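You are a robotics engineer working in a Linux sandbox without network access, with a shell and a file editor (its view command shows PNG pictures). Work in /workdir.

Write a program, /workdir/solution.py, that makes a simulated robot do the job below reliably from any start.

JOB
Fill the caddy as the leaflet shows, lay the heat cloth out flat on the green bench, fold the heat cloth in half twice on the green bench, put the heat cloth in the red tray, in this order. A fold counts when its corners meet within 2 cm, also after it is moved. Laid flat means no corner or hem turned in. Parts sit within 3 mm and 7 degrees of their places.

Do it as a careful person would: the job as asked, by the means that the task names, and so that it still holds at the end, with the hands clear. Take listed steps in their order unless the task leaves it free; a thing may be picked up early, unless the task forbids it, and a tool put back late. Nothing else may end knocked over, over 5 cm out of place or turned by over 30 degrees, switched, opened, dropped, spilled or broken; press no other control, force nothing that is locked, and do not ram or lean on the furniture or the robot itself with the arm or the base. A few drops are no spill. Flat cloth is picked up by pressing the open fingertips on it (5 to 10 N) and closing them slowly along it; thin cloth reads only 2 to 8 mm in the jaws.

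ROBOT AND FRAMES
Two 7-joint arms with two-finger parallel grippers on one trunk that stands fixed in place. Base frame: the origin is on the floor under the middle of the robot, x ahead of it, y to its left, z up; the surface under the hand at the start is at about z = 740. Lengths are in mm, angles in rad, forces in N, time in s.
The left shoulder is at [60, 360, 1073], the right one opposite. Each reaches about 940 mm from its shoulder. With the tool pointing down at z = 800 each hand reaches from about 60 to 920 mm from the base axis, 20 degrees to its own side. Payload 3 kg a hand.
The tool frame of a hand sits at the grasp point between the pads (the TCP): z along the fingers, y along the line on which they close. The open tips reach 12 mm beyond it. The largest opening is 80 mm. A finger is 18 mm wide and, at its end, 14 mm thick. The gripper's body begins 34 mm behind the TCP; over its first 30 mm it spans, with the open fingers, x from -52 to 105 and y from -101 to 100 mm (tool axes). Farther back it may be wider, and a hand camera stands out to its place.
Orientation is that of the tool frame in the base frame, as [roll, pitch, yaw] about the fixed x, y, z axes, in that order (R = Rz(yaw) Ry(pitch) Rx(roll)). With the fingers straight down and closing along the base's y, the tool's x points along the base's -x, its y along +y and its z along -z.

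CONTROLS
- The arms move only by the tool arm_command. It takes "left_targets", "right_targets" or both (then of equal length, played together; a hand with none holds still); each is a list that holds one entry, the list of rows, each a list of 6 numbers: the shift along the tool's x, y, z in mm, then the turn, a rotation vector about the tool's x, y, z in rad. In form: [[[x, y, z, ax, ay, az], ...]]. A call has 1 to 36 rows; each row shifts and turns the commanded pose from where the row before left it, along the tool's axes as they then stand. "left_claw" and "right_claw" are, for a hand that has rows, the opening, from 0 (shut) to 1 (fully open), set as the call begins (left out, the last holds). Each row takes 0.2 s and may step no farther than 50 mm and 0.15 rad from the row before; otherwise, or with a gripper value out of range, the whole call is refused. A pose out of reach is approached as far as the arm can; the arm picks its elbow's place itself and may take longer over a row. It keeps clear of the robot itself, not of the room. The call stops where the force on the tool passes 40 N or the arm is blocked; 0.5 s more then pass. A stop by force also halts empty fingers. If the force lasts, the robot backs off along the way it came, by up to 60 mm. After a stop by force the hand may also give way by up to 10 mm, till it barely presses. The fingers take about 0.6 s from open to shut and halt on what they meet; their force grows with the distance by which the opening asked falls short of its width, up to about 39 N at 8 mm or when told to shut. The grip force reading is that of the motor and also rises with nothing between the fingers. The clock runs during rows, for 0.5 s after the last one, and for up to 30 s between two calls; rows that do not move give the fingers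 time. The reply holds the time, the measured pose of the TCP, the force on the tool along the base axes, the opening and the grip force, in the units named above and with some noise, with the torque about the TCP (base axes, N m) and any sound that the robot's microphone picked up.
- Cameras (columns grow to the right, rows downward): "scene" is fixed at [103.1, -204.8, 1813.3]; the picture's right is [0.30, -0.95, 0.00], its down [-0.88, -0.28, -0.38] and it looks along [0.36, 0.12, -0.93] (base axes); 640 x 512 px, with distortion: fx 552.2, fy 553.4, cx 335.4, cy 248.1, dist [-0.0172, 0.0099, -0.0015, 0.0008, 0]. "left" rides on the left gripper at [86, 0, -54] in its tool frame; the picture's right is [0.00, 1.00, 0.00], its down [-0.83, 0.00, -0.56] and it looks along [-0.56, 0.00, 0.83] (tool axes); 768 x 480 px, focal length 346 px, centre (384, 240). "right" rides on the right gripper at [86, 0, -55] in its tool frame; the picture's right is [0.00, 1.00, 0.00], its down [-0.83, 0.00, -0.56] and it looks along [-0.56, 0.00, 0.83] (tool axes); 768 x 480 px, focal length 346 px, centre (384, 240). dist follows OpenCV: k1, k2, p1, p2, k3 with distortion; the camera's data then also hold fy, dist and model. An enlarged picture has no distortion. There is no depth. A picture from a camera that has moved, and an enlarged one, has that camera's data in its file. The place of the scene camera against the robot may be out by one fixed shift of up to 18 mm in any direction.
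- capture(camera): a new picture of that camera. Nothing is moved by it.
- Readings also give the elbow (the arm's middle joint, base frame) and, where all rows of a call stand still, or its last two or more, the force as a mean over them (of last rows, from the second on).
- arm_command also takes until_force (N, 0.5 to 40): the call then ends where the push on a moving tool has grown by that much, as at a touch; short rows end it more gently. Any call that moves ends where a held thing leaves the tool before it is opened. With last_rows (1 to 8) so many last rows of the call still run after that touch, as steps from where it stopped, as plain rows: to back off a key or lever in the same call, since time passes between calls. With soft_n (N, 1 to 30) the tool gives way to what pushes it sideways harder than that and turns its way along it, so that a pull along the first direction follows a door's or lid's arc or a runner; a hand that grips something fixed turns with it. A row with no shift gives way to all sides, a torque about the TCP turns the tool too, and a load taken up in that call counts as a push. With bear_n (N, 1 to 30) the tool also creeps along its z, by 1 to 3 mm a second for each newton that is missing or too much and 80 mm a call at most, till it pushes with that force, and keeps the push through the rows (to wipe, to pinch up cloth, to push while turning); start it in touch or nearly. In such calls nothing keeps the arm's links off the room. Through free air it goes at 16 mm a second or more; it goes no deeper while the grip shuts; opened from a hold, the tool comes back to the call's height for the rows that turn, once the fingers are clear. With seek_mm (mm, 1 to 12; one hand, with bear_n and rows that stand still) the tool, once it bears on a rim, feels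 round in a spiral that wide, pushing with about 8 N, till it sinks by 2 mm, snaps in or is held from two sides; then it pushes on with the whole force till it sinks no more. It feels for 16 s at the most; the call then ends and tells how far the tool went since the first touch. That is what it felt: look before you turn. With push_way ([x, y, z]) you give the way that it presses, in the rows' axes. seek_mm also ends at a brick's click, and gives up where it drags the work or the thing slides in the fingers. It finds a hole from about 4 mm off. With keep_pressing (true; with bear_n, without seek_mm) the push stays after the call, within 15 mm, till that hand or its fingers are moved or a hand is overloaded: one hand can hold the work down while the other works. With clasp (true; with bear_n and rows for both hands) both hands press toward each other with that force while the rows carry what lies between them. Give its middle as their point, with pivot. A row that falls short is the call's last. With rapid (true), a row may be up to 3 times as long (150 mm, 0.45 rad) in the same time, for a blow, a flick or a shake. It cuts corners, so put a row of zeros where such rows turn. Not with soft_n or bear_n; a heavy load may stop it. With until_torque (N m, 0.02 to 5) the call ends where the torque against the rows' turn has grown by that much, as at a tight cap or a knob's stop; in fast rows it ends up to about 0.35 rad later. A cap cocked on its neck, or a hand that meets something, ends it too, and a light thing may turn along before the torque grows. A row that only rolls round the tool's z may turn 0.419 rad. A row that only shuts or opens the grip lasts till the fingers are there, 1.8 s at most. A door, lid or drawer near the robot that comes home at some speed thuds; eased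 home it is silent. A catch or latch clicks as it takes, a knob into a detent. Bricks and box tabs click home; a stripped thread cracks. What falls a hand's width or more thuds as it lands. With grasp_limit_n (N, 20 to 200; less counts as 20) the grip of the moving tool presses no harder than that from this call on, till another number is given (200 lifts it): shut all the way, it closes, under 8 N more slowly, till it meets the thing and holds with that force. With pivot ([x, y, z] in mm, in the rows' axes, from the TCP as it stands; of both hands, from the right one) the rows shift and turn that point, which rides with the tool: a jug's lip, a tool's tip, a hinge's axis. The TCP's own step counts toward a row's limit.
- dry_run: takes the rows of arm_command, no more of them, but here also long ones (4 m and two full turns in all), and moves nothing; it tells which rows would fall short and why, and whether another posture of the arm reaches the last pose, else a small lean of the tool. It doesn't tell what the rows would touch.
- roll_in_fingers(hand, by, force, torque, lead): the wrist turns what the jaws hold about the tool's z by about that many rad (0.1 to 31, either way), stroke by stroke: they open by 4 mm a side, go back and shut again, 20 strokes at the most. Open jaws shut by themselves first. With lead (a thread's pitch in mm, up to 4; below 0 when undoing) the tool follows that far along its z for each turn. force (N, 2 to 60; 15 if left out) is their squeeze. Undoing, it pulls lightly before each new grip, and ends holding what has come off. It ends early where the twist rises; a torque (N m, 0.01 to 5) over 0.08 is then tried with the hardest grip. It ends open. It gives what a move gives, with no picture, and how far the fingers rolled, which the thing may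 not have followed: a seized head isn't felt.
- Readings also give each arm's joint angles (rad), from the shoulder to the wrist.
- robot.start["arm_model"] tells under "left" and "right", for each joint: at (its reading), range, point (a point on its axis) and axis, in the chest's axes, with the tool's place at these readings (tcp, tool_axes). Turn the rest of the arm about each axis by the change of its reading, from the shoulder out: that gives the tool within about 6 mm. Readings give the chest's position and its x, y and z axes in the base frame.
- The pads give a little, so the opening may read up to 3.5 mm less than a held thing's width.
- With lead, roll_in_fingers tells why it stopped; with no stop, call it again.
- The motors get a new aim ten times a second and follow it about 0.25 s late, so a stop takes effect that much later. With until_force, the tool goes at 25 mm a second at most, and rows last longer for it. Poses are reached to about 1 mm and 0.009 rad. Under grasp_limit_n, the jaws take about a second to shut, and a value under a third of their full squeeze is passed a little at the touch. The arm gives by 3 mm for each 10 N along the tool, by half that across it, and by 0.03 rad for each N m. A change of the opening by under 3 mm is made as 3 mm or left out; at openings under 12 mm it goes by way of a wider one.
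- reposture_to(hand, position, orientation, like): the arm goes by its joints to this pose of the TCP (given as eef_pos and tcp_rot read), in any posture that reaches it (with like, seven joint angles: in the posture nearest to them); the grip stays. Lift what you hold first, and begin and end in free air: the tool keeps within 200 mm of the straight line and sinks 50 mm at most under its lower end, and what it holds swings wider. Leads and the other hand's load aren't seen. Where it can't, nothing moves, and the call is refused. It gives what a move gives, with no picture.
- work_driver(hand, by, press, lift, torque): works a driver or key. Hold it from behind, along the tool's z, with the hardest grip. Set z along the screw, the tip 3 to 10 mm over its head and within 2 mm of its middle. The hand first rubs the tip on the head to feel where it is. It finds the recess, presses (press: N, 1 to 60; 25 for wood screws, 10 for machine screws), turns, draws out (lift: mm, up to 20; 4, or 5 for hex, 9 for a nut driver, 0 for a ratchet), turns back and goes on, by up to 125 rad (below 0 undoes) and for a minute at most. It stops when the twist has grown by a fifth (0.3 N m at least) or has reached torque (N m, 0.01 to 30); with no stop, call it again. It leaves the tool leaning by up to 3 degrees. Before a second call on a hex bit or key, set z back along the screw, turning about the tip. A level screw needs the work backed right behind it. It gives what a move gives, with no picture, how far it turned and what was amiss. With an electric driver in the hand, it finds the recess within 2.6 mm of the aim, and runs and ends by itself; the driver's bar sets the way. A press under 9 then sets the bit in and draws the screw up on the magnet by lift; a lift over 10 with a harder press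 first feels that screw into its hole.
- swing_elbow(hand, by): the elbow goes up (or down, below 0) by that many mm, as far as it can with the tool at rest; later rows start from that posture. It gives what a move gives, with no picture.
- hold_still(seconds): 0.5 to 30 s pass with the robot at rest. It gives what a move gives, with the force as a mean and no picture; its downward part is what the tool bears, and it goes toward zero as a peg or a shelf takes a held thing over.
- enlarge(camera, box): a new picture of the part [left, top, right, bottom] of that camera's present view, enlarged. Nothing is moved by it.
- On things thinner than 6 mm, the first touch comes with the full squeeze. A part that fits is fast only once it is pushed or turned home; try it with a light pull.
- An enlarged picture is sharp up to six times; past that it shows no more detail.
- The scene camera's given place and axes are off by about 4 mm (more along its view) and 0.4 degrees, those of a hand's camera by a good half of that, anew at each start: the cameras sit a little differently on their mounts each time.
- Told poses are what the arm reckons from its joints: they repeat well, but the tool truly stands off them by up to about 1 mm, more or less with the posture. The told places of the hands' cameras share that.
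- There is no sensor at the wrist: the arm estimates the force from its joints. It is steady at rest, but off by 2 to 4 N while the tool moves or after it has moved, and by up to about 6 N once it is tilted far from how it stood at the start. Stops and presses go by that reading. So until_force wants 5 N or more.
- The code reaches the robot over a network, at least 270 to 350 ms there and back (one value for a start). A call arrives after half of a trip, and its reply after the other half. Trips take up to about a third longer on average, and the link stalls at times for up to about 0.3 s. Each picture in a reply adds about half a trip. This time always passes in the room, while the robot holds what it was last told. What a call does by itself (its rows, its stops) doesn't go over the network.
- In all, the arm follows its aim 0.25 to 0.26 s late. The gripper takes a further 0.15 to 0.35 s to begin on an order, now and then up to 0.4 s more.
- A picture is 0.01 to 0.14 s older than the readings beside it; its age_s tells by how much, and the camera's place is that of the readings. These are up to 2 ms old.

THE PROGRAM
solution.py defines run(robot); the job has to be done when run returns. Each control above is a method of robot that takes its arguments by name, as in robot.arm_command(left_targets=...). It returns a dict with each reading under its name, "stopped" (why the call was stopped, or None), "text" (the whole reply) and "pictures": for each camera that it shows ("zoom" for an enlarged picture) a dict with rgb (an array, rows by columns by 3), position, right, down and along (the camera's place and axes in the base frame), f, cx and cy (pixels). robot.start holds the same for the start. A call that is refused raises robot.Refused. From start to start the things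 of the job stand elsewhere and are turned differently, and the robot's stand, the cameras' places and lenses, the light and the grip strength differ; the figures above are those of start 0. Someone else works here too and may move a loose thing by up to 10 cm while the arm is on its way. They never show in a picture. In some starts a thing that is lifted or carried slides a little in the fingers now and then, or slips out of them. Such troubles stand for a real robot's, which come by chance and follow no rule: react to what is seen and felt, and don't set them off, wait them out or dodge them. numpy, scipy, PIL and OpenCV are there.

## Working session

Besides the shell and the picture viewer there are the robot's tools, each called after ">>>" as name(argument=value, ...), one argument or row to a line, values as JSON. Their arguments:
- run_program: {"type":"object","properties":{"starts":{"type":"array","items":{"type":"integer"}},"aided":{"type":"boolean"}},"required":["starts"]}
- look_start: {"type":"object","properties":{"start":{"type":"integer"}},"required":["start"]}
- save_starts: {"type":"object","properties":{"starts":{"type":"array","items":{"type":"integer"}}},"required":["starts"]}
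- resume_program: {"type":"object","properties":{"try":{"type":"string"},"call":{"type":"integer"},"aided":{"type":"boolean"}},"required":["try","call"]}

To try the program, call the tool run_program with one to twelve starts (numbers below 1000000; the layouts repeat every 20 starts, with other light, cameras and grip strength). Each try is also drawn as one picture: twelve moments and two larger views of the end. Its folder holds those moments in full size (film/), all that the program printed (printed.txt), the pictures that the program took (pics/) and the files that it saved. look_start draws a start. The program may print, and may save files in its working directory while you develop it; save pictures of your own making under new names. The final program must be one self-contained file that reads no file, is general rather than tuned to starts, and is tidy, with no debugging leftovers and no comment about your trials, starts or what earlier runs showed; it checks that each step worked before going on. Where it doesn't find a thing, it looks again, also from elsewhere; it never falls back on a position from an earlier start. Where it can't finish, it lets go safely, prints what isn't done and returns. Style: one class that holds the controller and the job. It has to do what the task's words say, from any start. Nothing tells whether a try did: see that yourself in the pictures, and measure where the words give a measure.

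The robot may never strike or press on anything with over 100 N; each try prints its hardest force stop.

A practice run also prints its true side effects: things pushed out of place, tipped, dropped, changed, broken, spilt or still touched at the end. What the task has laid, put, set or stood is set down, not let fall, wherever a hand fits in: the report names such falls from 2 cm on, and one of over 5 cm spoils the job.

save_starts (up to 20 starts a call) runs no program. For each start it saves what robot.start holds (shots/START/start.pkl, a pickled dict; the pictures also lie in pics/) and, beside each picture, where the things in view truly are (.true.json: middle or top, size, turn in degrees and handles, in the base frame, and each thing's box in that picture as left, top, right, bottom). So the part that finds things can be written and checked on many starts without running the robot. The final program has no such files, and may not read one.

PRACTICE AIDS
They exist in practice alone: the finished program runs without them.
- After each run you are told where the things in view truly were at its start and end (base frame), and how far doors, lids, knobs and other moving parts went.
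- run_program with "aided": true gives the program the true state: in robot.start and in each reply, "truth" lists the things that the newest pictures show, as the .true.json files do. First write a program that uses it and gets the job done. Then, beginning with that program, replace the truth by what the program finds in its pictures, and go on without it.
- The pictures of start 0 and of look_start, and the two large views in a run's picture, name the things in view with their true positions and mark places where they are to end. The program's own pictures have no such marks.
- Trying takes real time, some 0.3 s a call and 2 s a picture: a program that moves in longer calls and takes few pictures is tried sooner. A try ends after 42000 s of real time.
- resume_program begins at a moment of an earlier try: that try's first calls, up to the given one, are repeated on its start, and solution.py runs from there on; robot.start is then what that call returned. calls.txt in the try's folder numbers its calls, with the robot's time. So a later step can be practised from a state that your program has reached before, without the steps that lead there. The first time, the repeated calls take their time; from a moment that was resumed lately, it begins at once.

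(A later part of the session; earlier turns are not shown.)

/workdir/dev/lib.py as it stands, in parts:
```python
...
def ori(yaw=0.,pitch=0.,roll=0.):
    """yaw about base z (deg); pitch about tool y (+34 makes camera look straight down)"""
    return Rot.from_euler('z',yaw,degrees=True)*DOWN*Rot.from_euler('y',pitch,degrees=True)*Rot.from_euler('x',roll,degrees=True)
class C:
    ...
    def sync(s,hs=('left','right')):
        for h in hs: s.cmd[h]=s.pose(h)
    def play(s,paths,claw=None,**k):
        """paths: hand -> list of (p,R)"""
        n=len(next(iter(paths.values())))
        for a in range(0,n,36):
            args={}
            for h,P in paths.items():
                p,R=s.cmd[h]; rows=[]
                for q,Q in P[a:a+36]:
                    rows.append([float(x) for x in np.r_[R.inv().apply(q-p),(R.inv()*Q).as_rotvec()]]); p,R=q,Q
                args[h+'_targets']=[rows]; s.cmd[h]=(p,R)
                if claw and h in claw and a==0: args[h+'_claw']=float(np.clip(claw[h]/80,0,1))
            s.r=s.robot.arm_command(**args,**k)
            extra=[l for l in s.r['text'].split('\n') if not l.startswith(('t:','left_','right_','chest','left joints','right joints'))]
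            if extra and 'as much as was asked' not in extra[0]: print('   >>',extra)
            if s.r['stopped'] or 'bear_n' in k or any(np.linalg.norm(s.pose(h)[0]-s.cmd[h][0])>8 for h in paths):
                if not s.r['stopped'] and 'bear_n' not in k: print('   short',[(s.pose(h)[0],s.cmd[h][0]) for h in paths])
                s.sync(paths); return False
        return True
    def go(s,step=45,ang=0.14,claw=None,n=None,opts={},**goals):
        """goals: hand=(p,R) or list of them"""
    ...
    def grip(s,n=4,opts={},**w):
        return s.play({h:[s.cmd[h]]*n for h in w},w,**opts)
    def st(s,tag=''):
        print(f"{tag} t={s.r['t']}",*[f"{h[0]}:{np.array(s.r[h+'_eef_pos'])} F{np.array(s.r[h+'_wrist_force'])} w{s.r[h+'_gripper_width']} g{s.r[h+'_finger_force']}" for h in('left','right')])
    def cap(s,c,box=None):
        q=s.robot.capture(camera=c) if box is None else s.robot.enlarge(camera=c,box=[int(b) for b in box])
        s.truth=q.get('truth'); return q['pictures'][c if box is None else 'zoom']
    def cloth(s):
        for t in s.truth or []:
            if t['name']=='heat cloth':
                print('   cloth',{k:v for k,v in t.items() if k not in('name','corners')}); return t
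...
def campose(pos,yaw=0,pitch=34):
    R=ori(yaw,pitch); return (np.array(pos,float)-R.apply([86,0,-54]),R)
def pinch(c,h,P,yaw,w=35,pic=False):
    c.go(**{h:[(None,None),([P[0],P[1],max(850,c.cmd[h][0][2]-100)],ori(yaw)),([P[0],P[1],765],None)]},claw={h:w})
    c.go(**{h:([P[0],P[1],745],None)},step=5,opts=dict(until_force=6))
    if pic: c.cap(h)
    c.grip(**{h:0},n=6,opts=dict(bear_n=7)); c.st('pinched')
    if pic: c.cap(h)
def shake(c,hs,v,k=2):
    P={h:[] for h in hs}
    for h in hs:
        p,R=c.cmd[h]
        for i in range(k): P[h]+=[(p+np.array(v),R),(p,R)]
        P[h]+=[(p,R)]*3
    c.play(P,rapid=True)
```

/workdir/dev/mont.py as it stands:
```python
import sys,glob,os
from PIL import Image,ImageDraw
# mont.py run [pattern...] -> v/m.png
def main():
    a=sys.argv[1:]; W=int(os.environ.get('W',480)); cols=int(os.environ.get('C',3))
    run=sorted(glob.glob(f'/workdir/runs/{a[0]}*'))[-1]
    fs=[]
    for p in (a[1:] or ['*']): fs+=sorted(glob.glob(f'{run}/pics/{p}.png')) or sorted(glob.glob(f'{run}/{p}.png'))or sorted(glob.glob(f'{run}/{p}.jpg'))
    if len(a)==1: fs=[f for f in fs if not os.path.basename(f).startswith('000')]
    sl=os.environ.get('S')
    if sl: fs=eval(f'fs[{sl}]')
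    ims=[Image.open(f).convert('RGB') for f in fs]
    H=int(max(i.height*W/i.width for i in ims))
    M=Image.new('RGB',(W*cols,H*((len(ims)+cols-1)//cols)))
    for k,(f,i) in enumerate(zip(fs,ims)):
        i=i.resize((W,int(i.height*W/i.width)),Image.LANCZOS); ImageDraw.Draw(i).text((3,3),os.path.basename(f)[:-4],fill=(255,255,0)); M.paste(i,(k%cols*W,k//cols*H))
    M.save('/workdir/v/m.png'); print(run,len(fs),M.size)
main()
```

View /workdir/v/m.png

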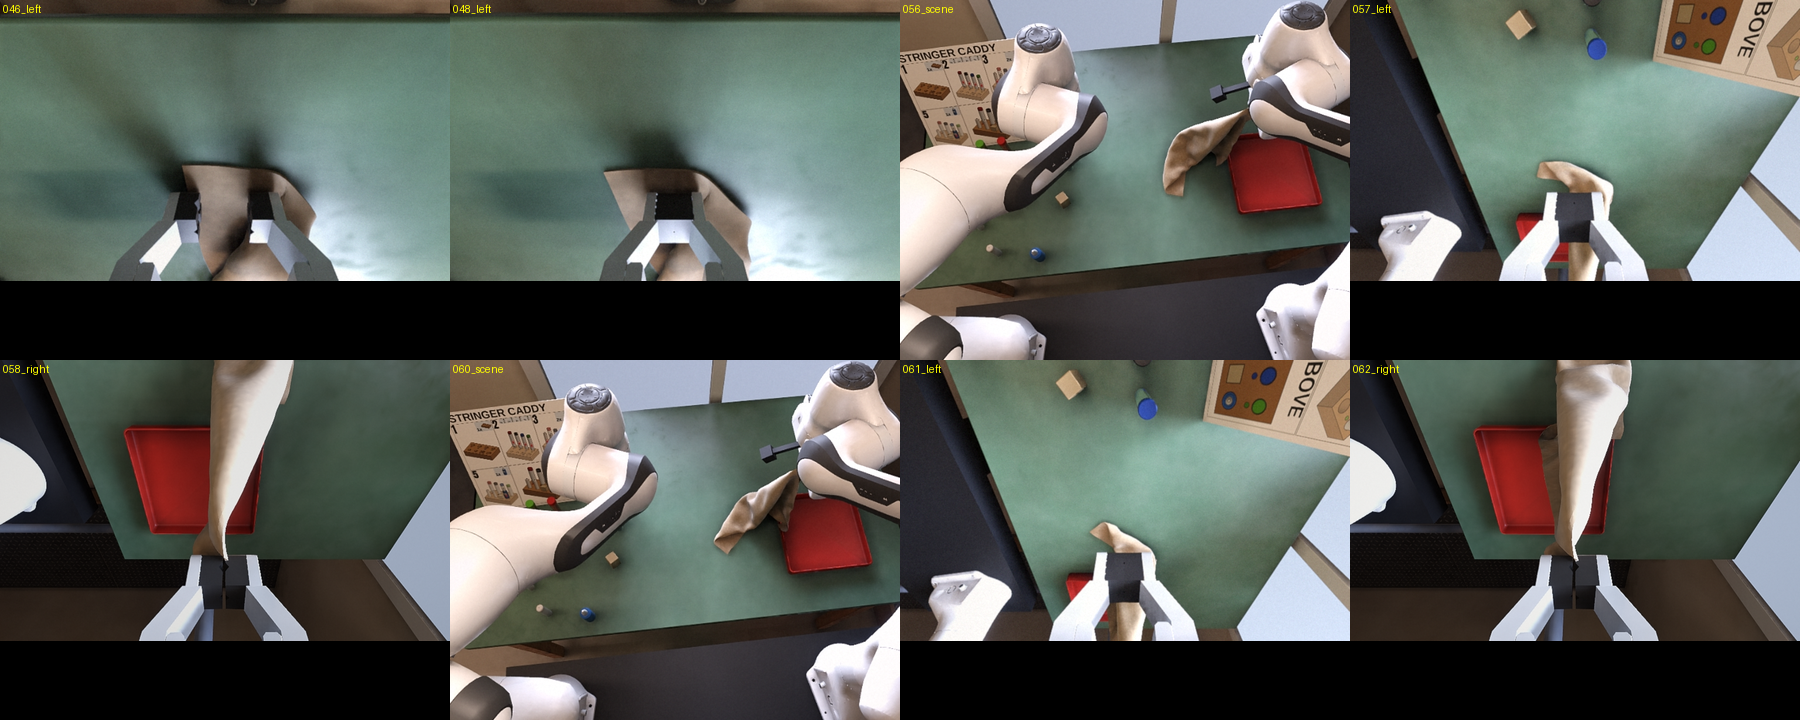

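```bash
cd /workdir; cat > solution.py <<'EOF'
import sys; sys.path.insert(0,'/workdir/dev')
from lib import *
def run(robot):
    c=C(robot); t0=time.time()
    for P,yaw,w in (([305,-95],-90,50),([310,-90],0,70),([320,-90],-90,70)):
        pinch(c,'left',P,yaw,w=w,pic=True)
        if c.r['left_gripper_width']>0.6: break
        c.go(left=(c.cmd['left'][0]+[0,0,40],None))
    c.go(left=([310,-105,1050],None),right=([670,-130,1050],None)); c.st(); c.sync()
    ctr=np.array([490,-60,1050.])
    L=[];R=[]
    for a in (30,60,90):
        d=np.array([-np.cos(np.radians(a)),np.sin(np.radians(a)),0])*180
        L.append((ctr+d,ori(yaw-a))); R.append((ctr-d,ori(-a)))
    c.go(left=L,right=R); c.st()
    for d in (190,195,200):
        c.go(left=(ctr+[0,d,0],None),right=(ctr-[0,d,0],None)); c.st(d)
    c.cap('scene'); c.cloth(); c.cap('right')
    shake(c,('left','right'),[0,0,70]); c.st()
    c.cap('scene'); c.cloth(); c.cap('right')
    print(time.time()-t0)
EOF
```

```text
(no output)
```

>>> resume_program(
  try="005_start10",
  call=29,
  aided=true,
)

```text
start 10: the program ran to its end; ended at 81 s after 15 calls; force stops 0; side effects: heat cloth is still touched; picture: runs/007_start10/film.png
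truly, at the start (base frame, mm): wooden caddy middle [469.0, 394.0, 757.0], turned 88.0 degrees; green stringer tube middle [564.0, 405.0, 797.0], turned -91.0 degrees; red stringer tube middle [566.0, 348.0, 797.0], turned -87.0 degrees; blue stringer tube middle [515.0, 185.0, 797.0], turned -56.0 degrees; black stringer tube middle [507.0, 238.0, 797.0], turned -64.0 degrees; short candle middle [290.0, 386.0, 779.0], turned -112.0 degrees; short candle middle [366.0, 433.0, 779.0], turned -116.0 degrees; candle block middle [412.0, 204.0, 765.0], turned -146.0 degrees; glue bottle middle [269.0, 276.0, 784.0], turned 101.0 degrees; heat cloth middle [508.0, -64.0, 759.0], its own corners [[496.0, -2.0, 741.0], [446.0, -122.0, 747.0], [509.0, -206.0, 741.0], [565.0, 8.0, 741.0]], 30% lying open; green bench top [570.0, -7.0, 740.0], turned 90.0 degrees; kit tray top [440.0, -385.0, 744.0], turned -90.0 degrees; leaflet middle [708.0, 362.0, 873.0], turned -87.0 degrees; red tray middle [440.0, -385.0, 755.0], turned -90.0 degrees
truly, at the end (base frame, mm): wooden caddy middle [469.0, 394.0, 757.0], turned 88.0 degrees; green stringer tube middle [564.0, 405.0, 797.0], turned -91.0 degrees; red stringer tube middle [566.0, 348.0, 797.0], turned -87.0 degrees; blue stringer tube middle [515.0, 185.0, 797.0], turned -56.0 degrees; short candle middle [290.0, 386.0, 779.0], turned -112.0 degrees; short candle middle [366.0, 433.0, 779.0], turned -116.0 degrees; candle block middle [412.0, 204.0, 765.0], turned -146.0 degrees; glue bottle middle [269.0, 276.0, 784.0], turned 101.0 degrees; heat cloth middle [500.0, -36.0, 961.0], its own corners [[488.0, -272.0, 1024.0], [506.0, -6.0, 820.0], [477.0, 154.0, 1026.0], [471.0, -43.0, 825.0]], 20% lying open; kit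 tray top [440.0, -385.0, 744.0], turned -90.0 degrees; red tray middle [440.0, -385.0, 755.0], turned -90.0 degrees; leaflet middle [708.0, 362.0, 873.0], turned -87.0 degrees
pinched t=67.3 l:[306.1 -95.6 754.4] F[-0.7  0.1  6.8] w2.7 g25.5 r:[ 669.6 -128.5  754.1] F[-0.4 -1.3  1.5] w1.4 g24.6
 t=70.2 l:[ 310.5 -104.6 1046.7] F[-1.1  0.5 -1.1] w2.7 g24.7 r:[ 670.8 -131.1 1050.2] F[-0.5 -0.1  0.6] w1.4 g25.1
 t=73.5 l:[ 490.8  119.5 1048.1] F[ 0.8  1.  -0.9] w2.7 g25.5 r:[ 489.8 -239.9 1048.9] F[ 0.4 -1.  -0.2] w1.4 g24.3
190 t=74.7 l:[ 490.2  129.2 1048.7] F[-0.4  0.2 -0.1] w2.7 g25.1 r:[ 490.1 -249.4 1049.9] F[-1.2 -0.1  0.1] w1.4 g25.3
195 t=75.8 l:[ 490.   134.7 1048.6] F[-0.2 -0.8  0.5] w2.7 g24.9 r:[ 490.  -254.4 1049.8] F[-0.6 -0.4  0.8] w1.4 g24.8
200 t=76.8 l:[ 490.7  139.8 1048.4] F[0.2 0.  0.9] w2.7 g25.1 r:[ 489.5 -259.5 1049.8] F[-0.5 -0.3  0.6] w1.4 g24.9
   cloth {'centre': [500.0, -36.0, 962.0], 'top_z': 1054.0, 'own_corners': [[488.0, -272.0, 1024.0], [511.0, -6.0, 821.0], [477.0, 153.0, 1025.0], [473.0, -43.0, 826.0]], 'lies_open': 0.2}
 t=80.2 l:[ 490.1  139.3 1049. ] F[-0.5  1.5  0. ] w2.7 g25.2 r:[ 489.5 -259.2 1049.9] F[ 0.1 -0.4 -0.4] w1.4 g25.0
   cloth {'centre': [499.0, -36.0, 961.0], 'top_z': 1055.0, 'own_corners': [[488.0, -272.0, 1024.0], [508.0, -6.0, 820.0], [477.0, 154.0, 1026.0], [469.0, -43.0, 826.0]], 'lies_open': 0.2}
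67.28893661499023
```

```bash
cd /workdir; W=450 C=4 S=1: python3 dev/mont.py 007; tail -1 runs/007*/calls.txt
```

```text
/workdir/runs/007_start10 6 (1800, 720)
44 81.1 s capture
```

View /workdir/v/m.png

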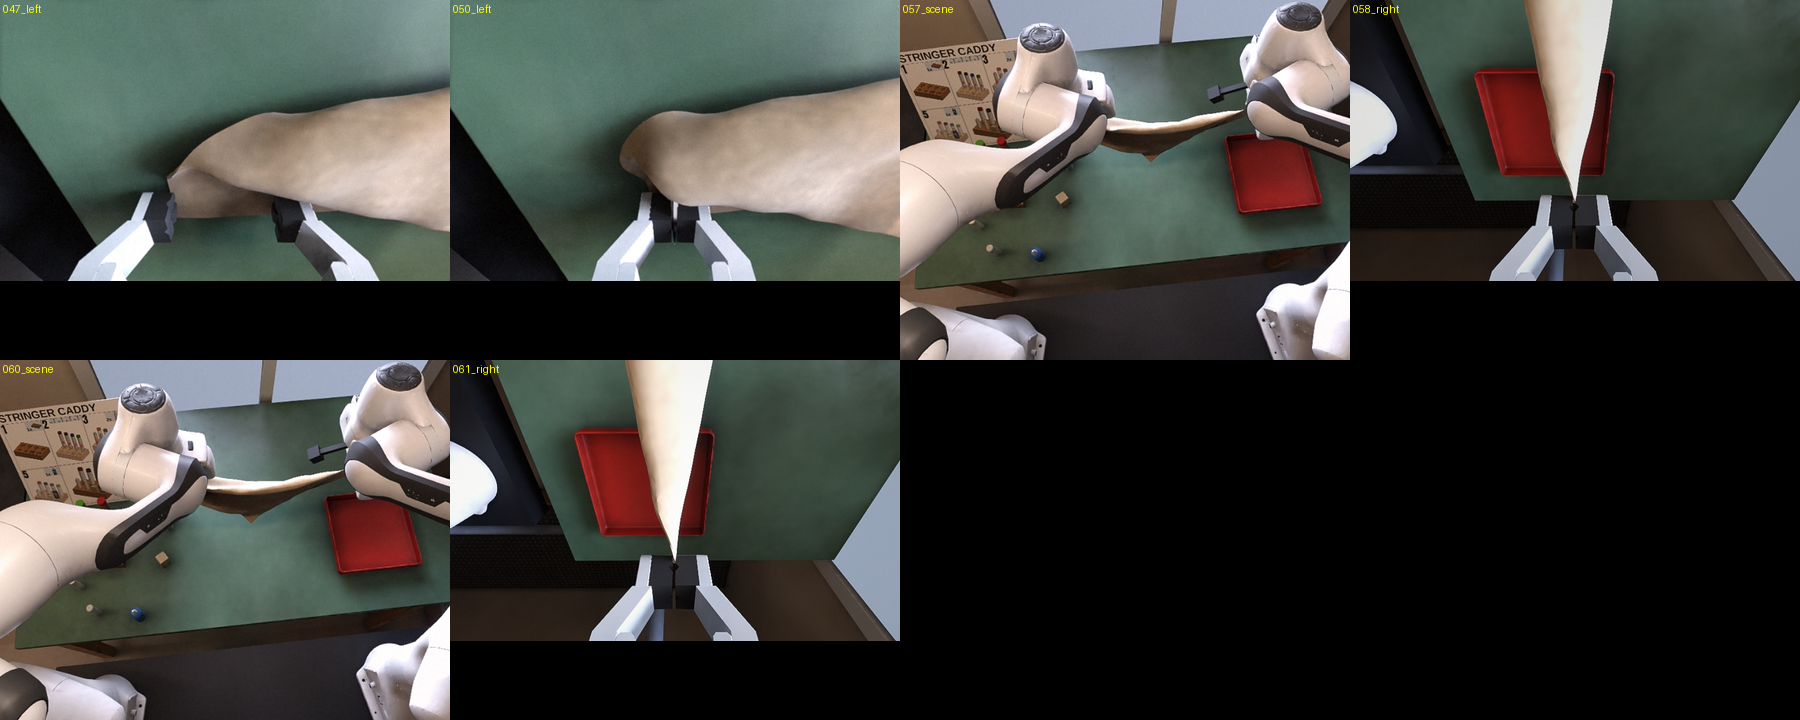

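```bash
cd /workdir; cat > solution.py <<'EOF'
import sys; sys.path.insert(0,'/workdir/dev')
from lib import *
def run(robot):
    c=C(robot); t0=time.time()
    def both(pts,step):
        c.go(left=[([x,170,z],None) for x,z in pts],right=[([x,-230,z],None) for x,z in pts],step=step)
    both([(650,1050)],40); c.grip(left=0,n=3)
    both([(650,975),(430,790),(370,760)],25); c.st()
    c.grip(left=50,right=40)
    both([(370,900)],40)
    c.go(left=([400,450,1100],ori()),right=campose([480,-30,1150]))
    c.cap('right'); t=c.cloth()
    print(time.time()-t0)
EOF
```

```text
(no output)
```

>>> resume_program(
  try="007_start10",
  call=44,
  aided=true,
)

```text
start 10: the program ran to its end; ended at 97 s after 7 calls; force stops 1, the hardest at 49 N; side effects: none; picture: runs/008_start10/film.png
truly, at the start (base frame, mm): wooden caddy middle [469.0, 394.0, 757.0], turned 88.0 degrees; green stringer tube middle [564.0, 405.0, 797.0], turned -91.0 degrees; red stringer tube middle [566.0, 348.0, 797.0], turned -87.0 degrees; blue stringer tube middle [515.0, 185.0, 797.0], turned -56.0 degrees; black stringer tube middle [507.0, 238.0, 797.0], turned -64.0 degrees; short candle middle [290.0, 386.0, 779.0], turned -112.0 degrees; short candle middle [366.0, 433.0, 779.0], turned -116.0 degrees; candle block middle [412.0, 204.0, 765.0], turned -146.0 degrees; glue bottle middle [269.0, 276.0, 784.0], turned 101.0 degrees; heat cloth middle [508.0, -64.0, 759.0], its own corners [[496.0, -2.0, 741.0], [446.0, -122.0, 747.0], [509.0, -206.0, 741.0], [565.0, 8.0, 741.0]], 30% lying open; green bench top [570.0, -7.0, 740.0], turned 90.0 degrees; kit tray top [440.0, -385.0, 744.0], turned -90.0 degrees; leaflet middle [708.0, 362.0, 873.0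], turned -87.0 degrees; red tray middle [440.0, -385.0, 755.0], turned -90.0 degrees
truly, at the end (base frame, mm): wooden caddy middle [469.0, 394.0, 757.0], turned 88.0 degrees; green stringer tube middle [564.0, 405.0, 797.0], turned -91.0 degrees; red stringer tube middle [566.0, 348.0, 797.0], turned -87.0 degrees; blue stringer tube middle [475.0, 232.0, 751.0], turned -145.0 degrees; black stringer tube middle [507.0, 238.0, 797.0], turned -64.0 degrees; short candle middle [290.0, 386.0, 779.0], turned -112.0 degrees; short candle middle [366.0, 433.0, 779.0], turned -116.0 degrees; candle block middle [412.0, 204.0, 765.0], turned -146.0 degrees; glue bottle middle [269.0, 276.0, 784.0], turned 101.0 degrees; heat cloth middle [508.0, 1.0, 743.0], its own corners [[461.0, -239.0, 741.0], [659.0, 19.0, 741.0], [438.0, 236.0, 753.0], [600.0, -11.0, 741.0]], 52% lying open; green bench top [570.0, -7.0, 740.0], turned 90.0 degrees; kit tray top [440.0, -385.0, 744.0], turned -90.0 degrees; red tray middle [440.0, -385.0, 755.0], turned -90.0 degrees; leaflet middle [708.0, 362.0, 873.0], turned -87.0 degrees
   >> ['stops so far: 1, the hardest at 49 N', 'stopped in row 13 (left hand): the force on the tool passed its limit at 49 N (the readings are from after the stop); the commanded pose is now the measured one']
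 t=88.2 l:[506.2 166.2 869.1] F[0.8 0.  5.4] w2.7 g24.3 r:[ 502.3 -229.6  850.4] F[0.3 0.6 1. ] w1.4 g24.8
   >> ['stops so far: 1, the hardest at 49 N']
   >> ['stops so far: 1, the hardest at 49 N']
   >> ['left hand out of reach, approached as far as the arm can: row 12 (row 12: joint 2, 7 at its end (1 is at the shoulder); short by 3.0 mm and 0.035 rad)', 'stops so far: 1, the hardest at 49 N']
   short [(array([ 386.9,  314.2, 1001.1]), array([ 400.,  450., 1100.])), (array([ 449.3, -125.1,  982. ]), array([ 521.1,  -30. , 1057.1]))]
   cloth {'centre': [508.0, 1.0, 743.0], 'top_z': 764.0, 'own_corners': [[461.0, -239.0, 741.0], [659.0, 19.0, 741.0], [438.0, 236.0, 753.0], [600.0, -11.0, 741.0]], 'lies_open': 0.52}
31.37094521522522
```

```bash
cd /workdir; W=768 C=1 S=-1: python3 dev/mont.py 008; tail -1 runs/008*/calls.txt
```

```text
/workdir/runs/008_start10 1 (768, 480)
51 97.0 s capture
```

View /workdir/v/m.png

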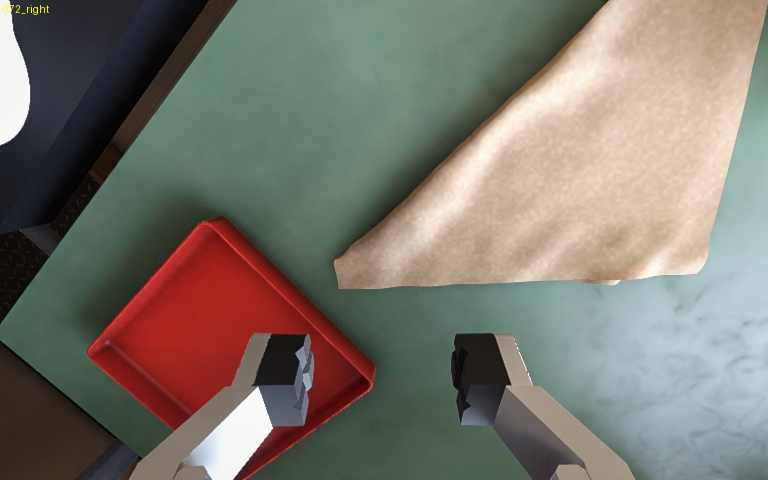

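```bash
cd /workdir; sed -i "s/'chest','left joints'/'stops so far','chest','left joints'/" dev/lib.py; cat > solution.py <<'EOF'
import sys; sys.path.insert(0,'/workdir/dev')
from lib import *
def yawof(c,h):
    x=c.cmd[h][1].apply([-1,0,0]); return np.degrees(np.arctan2(x[1],x[0]))
def run(robot):
    c=C(robot); t0=time.time()
    print(yawof(c,'left'),c.r['left_joint angles'])
    c.go(left=[([400,350,1050],ori(180)),([450,300,1050],ori(-90)),([600,100,950],ori(-40))],right=([470,-230,900],ori(0)))
    A=np.array([461,-239.]);B=np.array([659,19.])
    pinch(c,'right',A+[8,28],0,w=50,pic=True)
    pinch(c,'left',B+[-28,0],-90,w=50,pic=True)
    c.go(left=([631,19,950],None),right=([469,-211,950],None)); c.sync()
    c.go(left=([600,60,1150],ori(-70)),right=([600,-220,1150],ori(30))); c.st(); c.sync()
    for d in (5,10,15):
        c.go(left=([600,60+d,1150],None),right=([600,-220-d,1150],None)); c.st()
    c.cap('scene'); c.cloth()
    print(time.time()-t0)
EOF
```

```text
(no output)
```

>>> resume_program(
  try="008_start10",
  call=51,
  aided=true,
)

```text
start 10: the program ran to its end; ended at 139 s after 17 calls; force stops 1, the hardest at 49 N; side effects: heat cloth is still touched; picture: runs/009_start10/film.png
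truly, at the start (base frame, mm): wooden caddy middle [469.0, 394.0, 757.0], turned 88.0 degrees; green stringer tube middle [564.0, 405.0, 797.0], turned -91.0 degrees; red stringer tube middle [566.0, 348.0, 797.0], turned -87.0 degrees; blue stringer tube middle [515.0, 185.0, 797.0], turned -56.0 degrees; black stringer tube middle [507.0, 238.0, 797.0], turned -64.0 degrees; short candle middle [290.0, 386.0, 779.0], turned -112.0 degrees; short candle middle [366.0, 433.0, 779.0], turned -116.0 degrees; candle block middle [412.0, 204.0, 765.0], turned -146.0 degrees; glue bottle middle [269.0, 276.0, 784.0], turned 101.0 degrees; heat cloth middle [508.0, -64.0, 759.0], its own corners [[496.0, -2.0, 741.0], [446.0, -122.0, 747.0], [509.0, -206.0, 741.0], [565.0, 8.0, 741.0]], 30% lying open; green bench top [570.0, -7.0, 740.0], turned 90.0 degrees; kit tray top [440.0, -385.0, 744.0], turned -90.0 degrees; leaflet middle [708.0, 362.0, 873.0], turned -87.0 degrees; red tray middle [440.0, -385.0, 755.0], turned -90.0 degrees
truly, at the end (base frame, mm): wooden caddy middle [469.0, 394.0, 757.0], turned 88.0 degrees; green stringer tube middle [564.0, 405.0, 797.0], turned -91.0 degrees; red stringer tube middle [566.0, 348.0, 797.0], turned -87.0 degrees; blue stringer tube middle [482.0, 237.0, 751.0], turned 33.0 degrees; black stringer tube middle [508.0, 238.0, 797.0], turned -64.0 degrees; short candle middle [290.0, 386.0, 779.0], turned -112.0 degrees; short candle middle [366.0, 433.0, 779.0], turned -116.0 degrees; candle block middle [412.0, 204.0, 765.0], turned -146.0 degrees; glue bottle middle [269.0, 276.0, 784.0], turned 101.0 degrees; heat cloth middle [600.0, 65.0, 932.0], its own corners [[605.0, 103.0, 851.0], [607.0, 59.0, 1132.0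], [654.0, 74.0, 873.0], [538.0, 27.0, 746.0]], 18% lying open; green bench top [570.0, -7.0, 740.0], turned 90.0 degrees; kit tray top [440.0, -385.0, 744.0], turned -90.0 degrees; leaflet middle [708.0, 362.0, 873.0], turned -87.0 degrees
87.58190764539823 [1.52, -1.723, -1.129, 2.712, -1.229, 1.873, -3.643]
pinched t=116.0 l:[599.2 100.4 949.5] F[-0.2  1.3 -0.2] w49.6 g0.0 r:[ 468.2 -209.3  754.6] F[-1.7 -0.1  7.8] w1.4 g0.8
pinched t=128.8 l:[629.5  18.4 754.5] F[-0.4  0.1  6.8] w2.7 g9.4 r:[ 468.2 -209.3  755. ] F[-0.3  0.2  2.2] w1.0 g0.3
 t=134.2 l:[ 601.2   59.3 1150.1] F[-0.8  0.7 -0.5] w2.7 g9.1 r:[ 600.  -220.5 1149.7] F[-1.2 -0.7 -0.2] w0.7 g0.0
 t=136.1 l:[ 600.2   64.8 1149.6] F[ 0.4  0.5 -0.2] w2.7 g8.4 r:[ 599.5 -224.6 1149.7] F[-0.1 -0.4  0. ] w0.7 g0.2
 t=137.2 l:[ 599.7   69.9 1149.9] F[-0.7  1.1  0.4] w2.7 g8.5 r:[ 599.4 -229.8 1149.5] F[0.3 0.4 0.4] w0.7 g0.1
 t=138.4 l:[ 600.    74.9 1149.8] F[-0.2  1.2  0. ] w2.7 g9.0 r:[ 599.4 -234.5 1149.4] F[-0.4  0.3  0.2] w0.7 g0.1
   cloth {'centre': [599.0, 66.0, 932.0], 'top_z': 1155.0, 'own_corners': [[608.0, 104.0, 851.0], [607.0, 59.0, 1132.0], [658.0, 88.0, 872.0], [537.0, 27.0, 747.0]], 'lies_open': 0.18}
84.44741535186768
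```

```bash
cd /workdir; W=500 C=3 S=1: python3 dev/mont.py 009; tail -1 runs/009*/calls.txt
```

```text
/workdir/runs/009_start10 5 (1500, 800)
68 138.7 s capture
```

View /workdir/v/m.png

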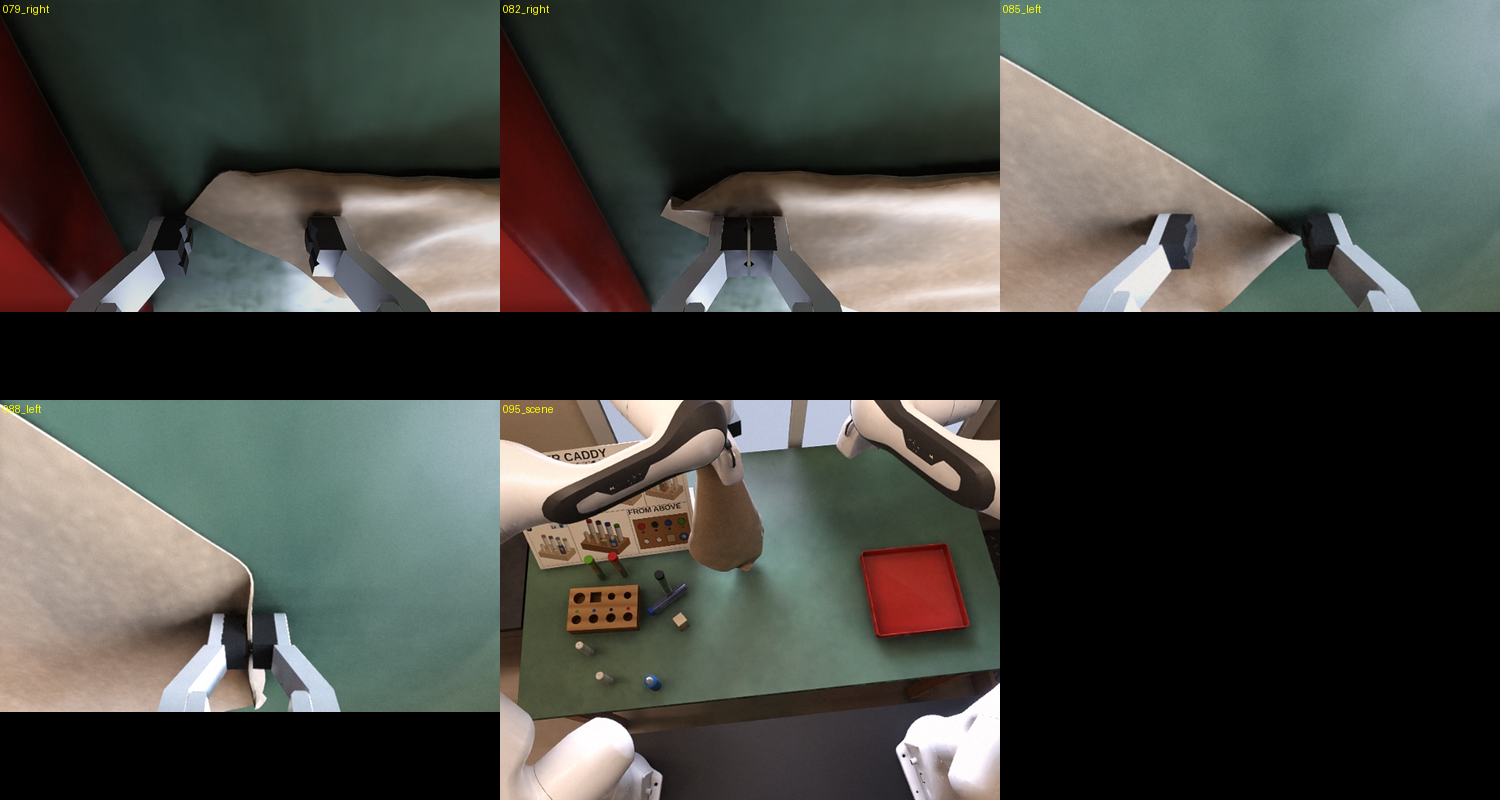

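```bash
cd /workdir; tail -18 runs/009*/calls.txt | tr '\n' ';'; cat > solution.py <<'EOF'
import sys; sys.path.insert(0,'/workdir/dev')
from lib import *
def run(robot):
    c=C(robot); t0=time.time()
    c.st()
    c.grip(right=0,n=1); c.st('again')
    c.grip(right=0,n=5); c.st('again')
    c.go(right=([468,-209,800],None)); c.st('up')
    c.grip(right=30,n=5); c.st('open')
    c.grip(right=0,n=5); c.st('shut')
    c.grip(right=50,n=5); c.st('open')
    c.grip(right=0,n=1); c.st('shut')
    c.grip(right=50,n=5); c.st('open')
    c.grip(right=0,n=1,opts=dict(grasp_limit_n=200)); c.st('shut')
    print(c.r['text'])
EOF
```

```text
51 97.0 s capture;52 104.6 s arm_command;53 106.8 s arm_command;54 108.5 s arm_command;55 108.9 s capture;56 116.0 s arm_command;57 116.4 s capture;58 119.4 s arm_command;59 121.2 s arm_command;60 121.6 s capture;61 128.8 s arm_command;62 129.1 s capture;63 131.3 s arm_command;64 134.2 s arm_command;65 136.1 s arm_command;66 137.2 s arm_command;67 138.4 s arm_command;68 138.7 s capture;
```

>>> resume_program(
  try="009_start10",
  call=56,
  aided=true,
)

```text
start 10: the program ran to its end; ended at 134 s after 9 calls; force stops 0; side effects: none; picture: runs/010_start10/film.png
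truly, at the start (base frame, mm): wooden caddy middle [469.0, 394.0, 757.0], turned 88.0 degrees; green stringer tube middle [564.0, 405.0, 797.0], turned -91.0 degrees; red stringer tube middle [566.0, 348.0, 797.0], turned -87.0 degrees; blue stringer tube middle [515.0, 185.0, 797.0], turned -56.0 degrees; black stringer tube middle [507.0, 238.0, 797.0], turned -64.0 degrees; short candle middle [290.0, 386.0, 779.0], turned -112.0 degrees; short candle middle [366.0, 433.0, 779.0], turned -116.0 degrees; candle block middle [412.0, 204.0, 765.0], turned -146.0 degrees; glue bottle middle [269.0, 276.0, 784.0], turned 101.0 degrees; heat cloth middle [508.0, -64.0, 759.0], its own corners [[496.0, -2.0, 741.0], [446.0, -122.0, 747.0], [509.0, -206.0, 741.0], [565.0, 8.0, 741.0]], 30% lying open; green bench top [570.0, -7.0, 740.0], turned 90.0 degrees; kit tray top [440.0, -385.0, 744.0], turned -90.0 degrees; leaflet middle [708.0, 362.0, 873.0], turned -87.0 degrees; red tray middle [440.0, -385.0, 755.0], turned -90.0 degrees
truly, at the end (base frame, mm): wooden caddy middle [469.0, 394.0, 757.0], turned 88.0 degrees; green stringer tube middle [564.0, 405.0, 797.0], turned -91.0 degrees; red stringer tube middle [566.0, 348.0, 797.0], turned -87.0 degrees; blue stringer tube middle [475.0, 232.0, 751.0], turned -145.0 degrees; black stringer tube middle [507.0, 238.0, 797.0], turned -64.0 degrees; short candle middle [290.0, 386.0, 779.0], turned -112.0 degrees; short candle middle [366.0, 433.0, 779.0], turned -116.0 degrees; candle block middle [412.0, 204.0, 765.0], turned -146.0 degrees; glue bottle middle [269.0, 276.0, 784.0], turned 101.0 degrees; heat cloth middle [505.0, -19.0, 743.0], its own corners [[461.0, -256.0, 741.0], [656.0, 5.0, 741.0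], [434.0, 214.0, 753.0], [598.0, -26.0, 741.0]], 52% lying open; green bench top [570.0, -7.0, 740.0], turned 90.0 degrees; red tray middle [440.0, -385.0, 755.0], turned -90.0 degrees; leaflet middle [708.0, 362.0, 873.0], turned -87.0 degrees
 t=116.0 l:[599.4 100.4 949.5] F[-0.2  1.3 -0.2] w49.6 g0.0 r:[ 468.4 -209.7  754.6] F[-1.7 -0.1  7.8] w1.4 g1.6
again t=117.1 l:[599.4 100.4 949.5] F[-0.1  1.4  0. ] w49.6 g0.0 r:[ 468.4 -209.7  754.6] F[-1.2  0.   6.8] w1.4 g0.5
again t=119.0 l:[599.4 100.4 949.5] F[-0.1  1.4  0. ] w49.6 g0.1 r:[ 468.4 -209.7  754.6] F[-1.3 -0.1  6.7] w1.4 g1.0
up t=120.3 l:[599.6 100.4 949.3] F[ 0.1  0.8 -0.2] w49.6 g0.1 r:[ 468.1 -209.9  797.5] F[-1.1  0.3  0.3] w0.7 g0.0
open t=122.5 l:[599.5 100.4 949.4] F[ 0.3  0.8 -0.5] w49.6 g0.1 r:[ 468.  -209.7  797.6] F[-1.2  0.3  0.5] w29.9 g0.0
shut t=124.9 l:[599.5 100.4 949.4] F[ 0.3  0.9 -0.5] w49.6 g0.0 r:[ 468.  -209.7  797.6] F[-1.1  0.3  0.6] w0.0 g19.4
open t=127.4 l:[599.5 100.4 949.4] F[ 0.3  0.9 -0.5] w49.6 g0.0 r:[ 468.  -209.7  797.6] F[-1.2  0.4  0.5] w50.3 g0.0
shut t=129.1 l:[599.5 100.4 949.4] F[ 0.3  0.9 -0.6] w49.6 g0.1 r:[ 468.  -209.7  797.6] F[-1.1  0.3  0.6] w0.0 g19.7
open t=131.6 l:[599.5 100.4 949.4] F[ 0.3  0.9 -0.5] w49.6 g0.0 r:[ 468.  -209.7  797.6] F[-1.2  0.3  0.6] w50.7 g0.1
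shut t=133.5 l:[599.5 100.4 949.4] F[ 0.2  1.  -0.4] w49.6 g0.0 r:[ 468.  -209.7  797.6] F[-1.2  0.3  0.6] w0.0 g18.9
t: 133.5
left_eef_pos: [599.5, 100.4, 949.4]
left_tcp_rot: [3.14, 0.0, 2.438]
left_wrist_force: [0.2, 1.0, -0.4]
left_mean force: [0.24, 0.91, -0.48]
left_wrist_torque: [-0.06, 0.09, -0.06]
left_gripper_width: 49.6
left_finger_force: 0.0
left_joint angles: [2.634, -0.538, -2.1, 1.983, -0.576, 0.951, 0.122]
left_elbow: [266.8, 394.1, 1322.8]
right_eef_pos: [468.0, -209.7, 797.6]
right_tcp_rot: [3.135, -0.005, -3.142]
right_wrist_force: [-1.2, 0.3, 0.6]
right_mean force: [-1.22, 0.32, 0.6]
right_wrist_torque: [0.13, 0.0, 0.06]
right_gripper_width: 0.0
right_finger_force: 18.9
right_joint angles: [0.747, 0.302, -0.326, 2.583, 0.368, 0.291, 0.08]
right_elbow: [202.1, -265.0, 1351.0]
right joints allow a turn about the tool's z of: [2.443, -4.712]
chest position: [0.0, -0.0, 1072.9]
chest axes: [[1.0, 0.0, 0.0], [0.0, 1.0, 0.0], [0.0, 0.0, 1.0]]
stops so far: 1, the hardest at 49 N
```

```bash
cd /workdir; cat >> dev/lib.py <<'EOF'
def pinch(c,h,P,yaw,w=40,pic=False,F=7,roll=0,pitch=0,hi=850):
    c.go(**{h:[([P[0],P[1],hi],ori(yaw,pitch,roll)),([P[0],P[1],762],None)]},claw={h:w})
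    c.go(**{h:([P[0],P[1],745],None)},step=5,opts=dict(until_force=6))
    if pic: c.cap(h)
    c.grip(**{h:13},n=2,opts=dict(bear_n=F)); 
    c.grip(**{h:0},n=1); print('pinched',c.r['t'],np.array(c.r[h+'_eef_pos']),np.array(c.r[h+'_wrist_force']),'w',c.r[h+'_gripper_width'],'g',c.r[h+'_finger_force'])
    if pic: c.cap(h)
    p,R=c.cmd[h]; c.cmd[h]=(p-[0,0,3],R)
    return c.r[h+'_gripper_width']
EOF
cat > solution.py <<'EOF'
import sys; sys.path.insert(0,'/workdir/dev')
from lib import *
def run(robot):
    c=C(robot); t0=time.time()
    c.go(left=([600,100,950],None),right=([468,-209,800],None),claw={'right':50})
    c.cap('right'); t=c.cloth(); cs=np.array(t['own_corners'])[:,:2]
    A,B=cs[0],cs[1]
    pinch(c,'right',A+[8,42],0,w=50,pic=True)
    pinch(c,'left',B+[-35,0],-90,w=44,pic=True)
    c.go(left=(c.cmd['left'][0]+[0,0,150],None),right=(c.cmd['right'][0]+[0,0,150],None)); c.st(); c.sync()
    c.go(left=([620,60,1150],ori(-70)),right=([620,-200,1150],ori(30))); c.st(); c.sync()
    for d in (5,10,15):
        c.go(left=([620,60+d,1150],None),right=([620,-200-d,1150],None)); c.st()
    c.cap('scene'); c.cloth()
    print(time.time()-t0)
EOF
```

```text
(no output)
```

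>>> resume_program(
  try="009_start10",
  call=56,
  aided=true,
)

```text
start 10: the program ran to its end; ended at 145 s after 20 calls; force stops 0; side effects: heat cloth is still touched; picture: runs/011_start10/film.png
truly, at the start (base frame, mm): wooden caddy middle [469.0, 394.0, 757.0], turned 88.0 degrees; green stringer tube middle [564.0, 405.0, 797.0], turned -91.0 degrees; red stringer tube middle [566.0, 348.0, 797.0], turned -87.0 degrees; blue stringer tube middle [515.0, 185.0, 797.0], turned -56.0 degrees; black stringer tube middle [507.0, 238.0, 797.0], turned -64.0 degrees; short candle middle [290.0, 386.0, 779.0], turned -112.0 degrees; short candle middle [366.0, 433.0, 779.0], turned -116.0 degrees; candle block middle [412.0, 204.0, 765.0], turned -146.0 degrees; glue bottle middle [269.0, 276.0, 784.0], turned 101.0 degrees; heat cloth middle [508.0, -64.0, 759.0], its own corners [[496.0, -2.0, 741.0], [446.0, -122.0, 747.0], [509.0, -206.0, 741.0], [565.0, 8.0, 741.0]], 30% lying open; green bench top [570.0, -7.0, 740.0], turned 90.0 degrees; kit tray top [440.0, -385.0, 744.0], turned -90.0 degrees; leaflet middle [708.0, 362.0, 873.0], turned -87.0 degrees; red tray middle [440.0, -385.0, 755.0], turned -90.0 degrees
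truly, at the end (base frame, mm): wooden caddy middle [469.0, 394.0, 757.0], turned 88.0 degrees; green stringer tube middle [564.0, 405.0, 797.0], turned -91.0 degrees; red stringer tube middle [566.0, 348.0, 797.0], turned -87.0 degrees; blue stringer tube middle [482.0, 237.0, 751.0], turned 33.0 degrees; black stringer tube middle [508.0, 238.0, 797.0], turned -64.0 degrees; short candle middle [290.0, 386.0, 779.0], turned -112.0 degrees; short candle middle [366.0, 433.0, 779.0], turned -116.0 degrees; candle block middle [412.0, 204.0, 765.0], turned -146.0 degrees; glue bottle middle [269.0, 276.0, 784.0], turned 101.0 degrees; heat cloth middle [620.0, 63.0, 921.0], its own corners [[666.0, 107.0, 840.0], [637.0, 69.0, 1130.0], [670.0, 56.0, 866.0], [576.0, 40.0, 744.0]], 17% lying open; green bench top [570.0, -7.0, 740.0], turned 90.0 degrees; kit tray top [440.0, -385.0, 744.0], turned -90.0 degrees; leaflet middle [708.0, 362.0, 873.0], turned -87.0 degrees
   cloth {'centre': [505.0, -19.0, 743.0], 'top_z': 765.0, 'own_corners': [[461.0, -256.0, 741.0], [656.0, 5.0, 741.0], [434.0, 214.0, 753.0], [598.0, -26.0, 741.0]], 'lies_open': 0.52}
pinched 127.3 [ 469.5 -214.5  754.9] [0.9 1.2 5.3] w 0.0 g 19.6
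pinched 136.6 [620.1   3.9 754.4] [-2.7 -0.8  6.6] w 2.7 g 25.1
 t=139.0 l:[620.4   4.6 902. ] F[-0.8 -0.4 -0.7] w2.0 g25.0 r:[ 468.3 -214.5  905.1] F[-0.6 -0.3  0. ] w0.0 g19.5
 t=141.3 l:[ 618.6   59.3 1149.2] F[ 0.9  0.3 -1.5] w2.0 g25.3 r:[ 620.7 -199.9 1149.8] F[ 0.7 -0.3 -0.2] w0.0 g19.3
 t=142.4 l:[ 619.9   65.1 1149.8] F[ 0.  -0.5  0.4] w2.0 g25.0 r:[ 619.2 -205.  1149.8] F[-0.4  0.6 -0.3] w0.0 g19.7
 t=143.4 l:[ 620.2   69.4 1149.6] F[-0.1  0.8 -0.2] w2.0 g24.9 r:[ 619.6 -210.6 1149.6] F[-0.7  0.6  0.4] w0.0 g19.5
 t=144.5 l:[ 620.3   74.7 1150.4] F[-1.3  0.5 -0.7] w2.0 g25.1 r:[ 619.7 -215.3 1149.7] F[-0.6  0.7  0.4] w0.0 g19.4
   cloth {'centre': [620.0, 66.0, 921.0], 'top_z': 1146.0, 'own_corners': [[659.0, 117.0, 842.0], [637.0, 69.0, 1130.0], [671.0, 61.0, 866.0], [575.0, 40.0, 744.0]], 'lies_open': 0.16}
82.08025193214417
```

```bash
cd /workdir; W=500 C=3 S=1: python3 dev/mont.py 011; tail -1 runs/011*/calls.txt
```

```text
/workdir/runs/011_start10 5 (1500, 800)
76 144.9 s capture
```

View /workdir/v/m.png

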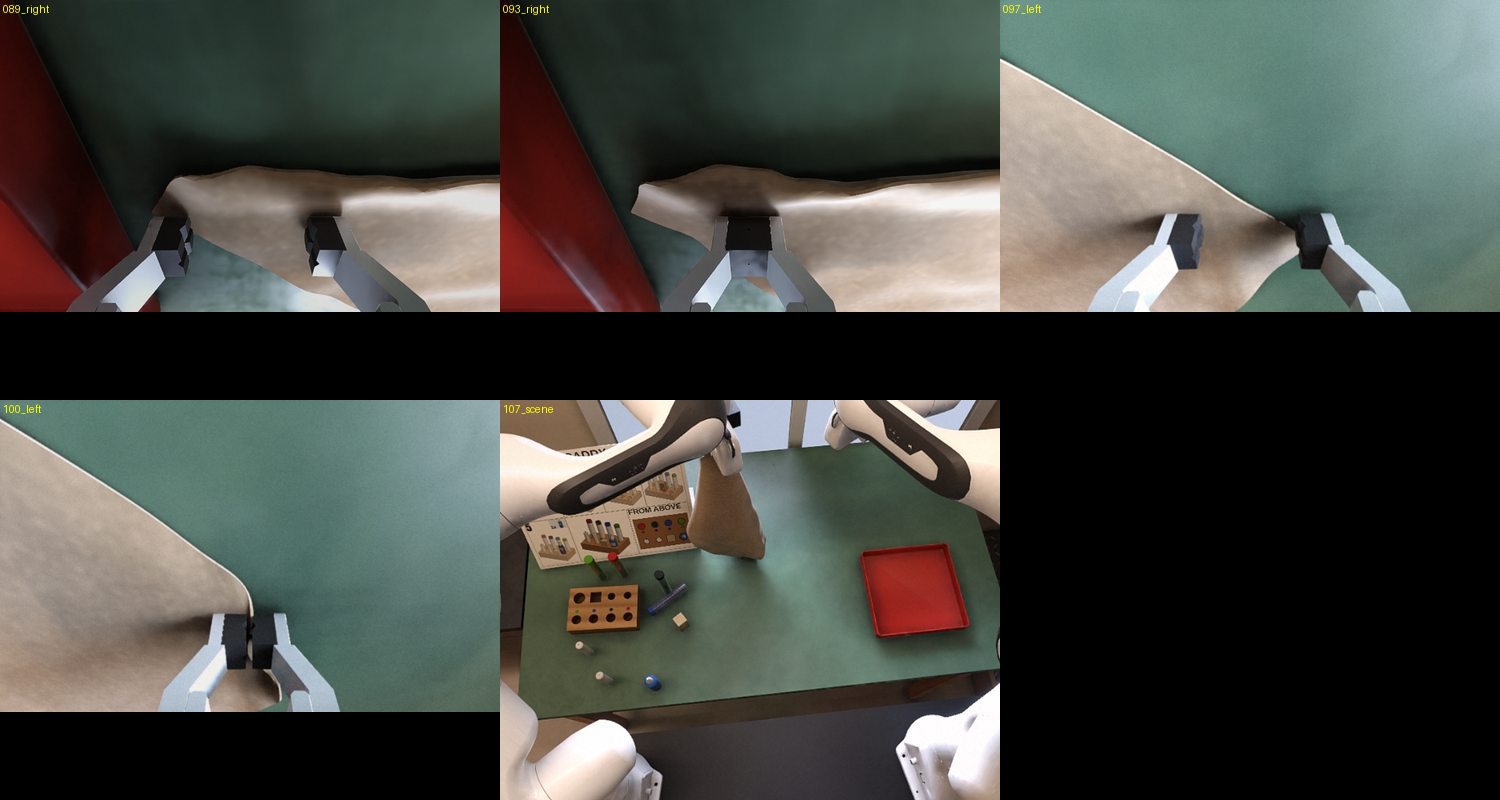

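```bash
cd /workdir; cat > solution.py <<'EOF'
import sys; sys.path.insert(0,'/workdir/dev')
from lib import *
def run(robot):
    c=C(robot); t0=time.time()
    c.go(left=([600,100,950],None),right=([468,-209,850],None),claw={'right':50})
    c.cap('right'); t=c.cloth(); cs=np.array(t['own_corners'])[:,:2]
    A,B=cs[0],cs[1]
    if pinch(c,'right',A+[0,22],-90,w=60,pic=True)<0.5: return
    if pinch(c,'left',B+[-35,0],-90,w=44,pic=False)<0.5: return
    c.go(left=(c.cmd['left'][0]+[0,0,150],None),right=(c.cmd['right'][0]+[0,0,150],None)); c.st(); c.sync()
    c.go(left=([620,60,1150],ori(-70)),right=([620,-200,1150],ori(-50))); c.st(); c.sync()
    for d in (5,10,15):
        c.go(left=([620,60+d,1150],None),right=([620,-200-d,1150],None)); c.st()
    c.cap('scene'); c.cloth()
    print(time.time()-t0)
EOF
```

```text
(no output)
```

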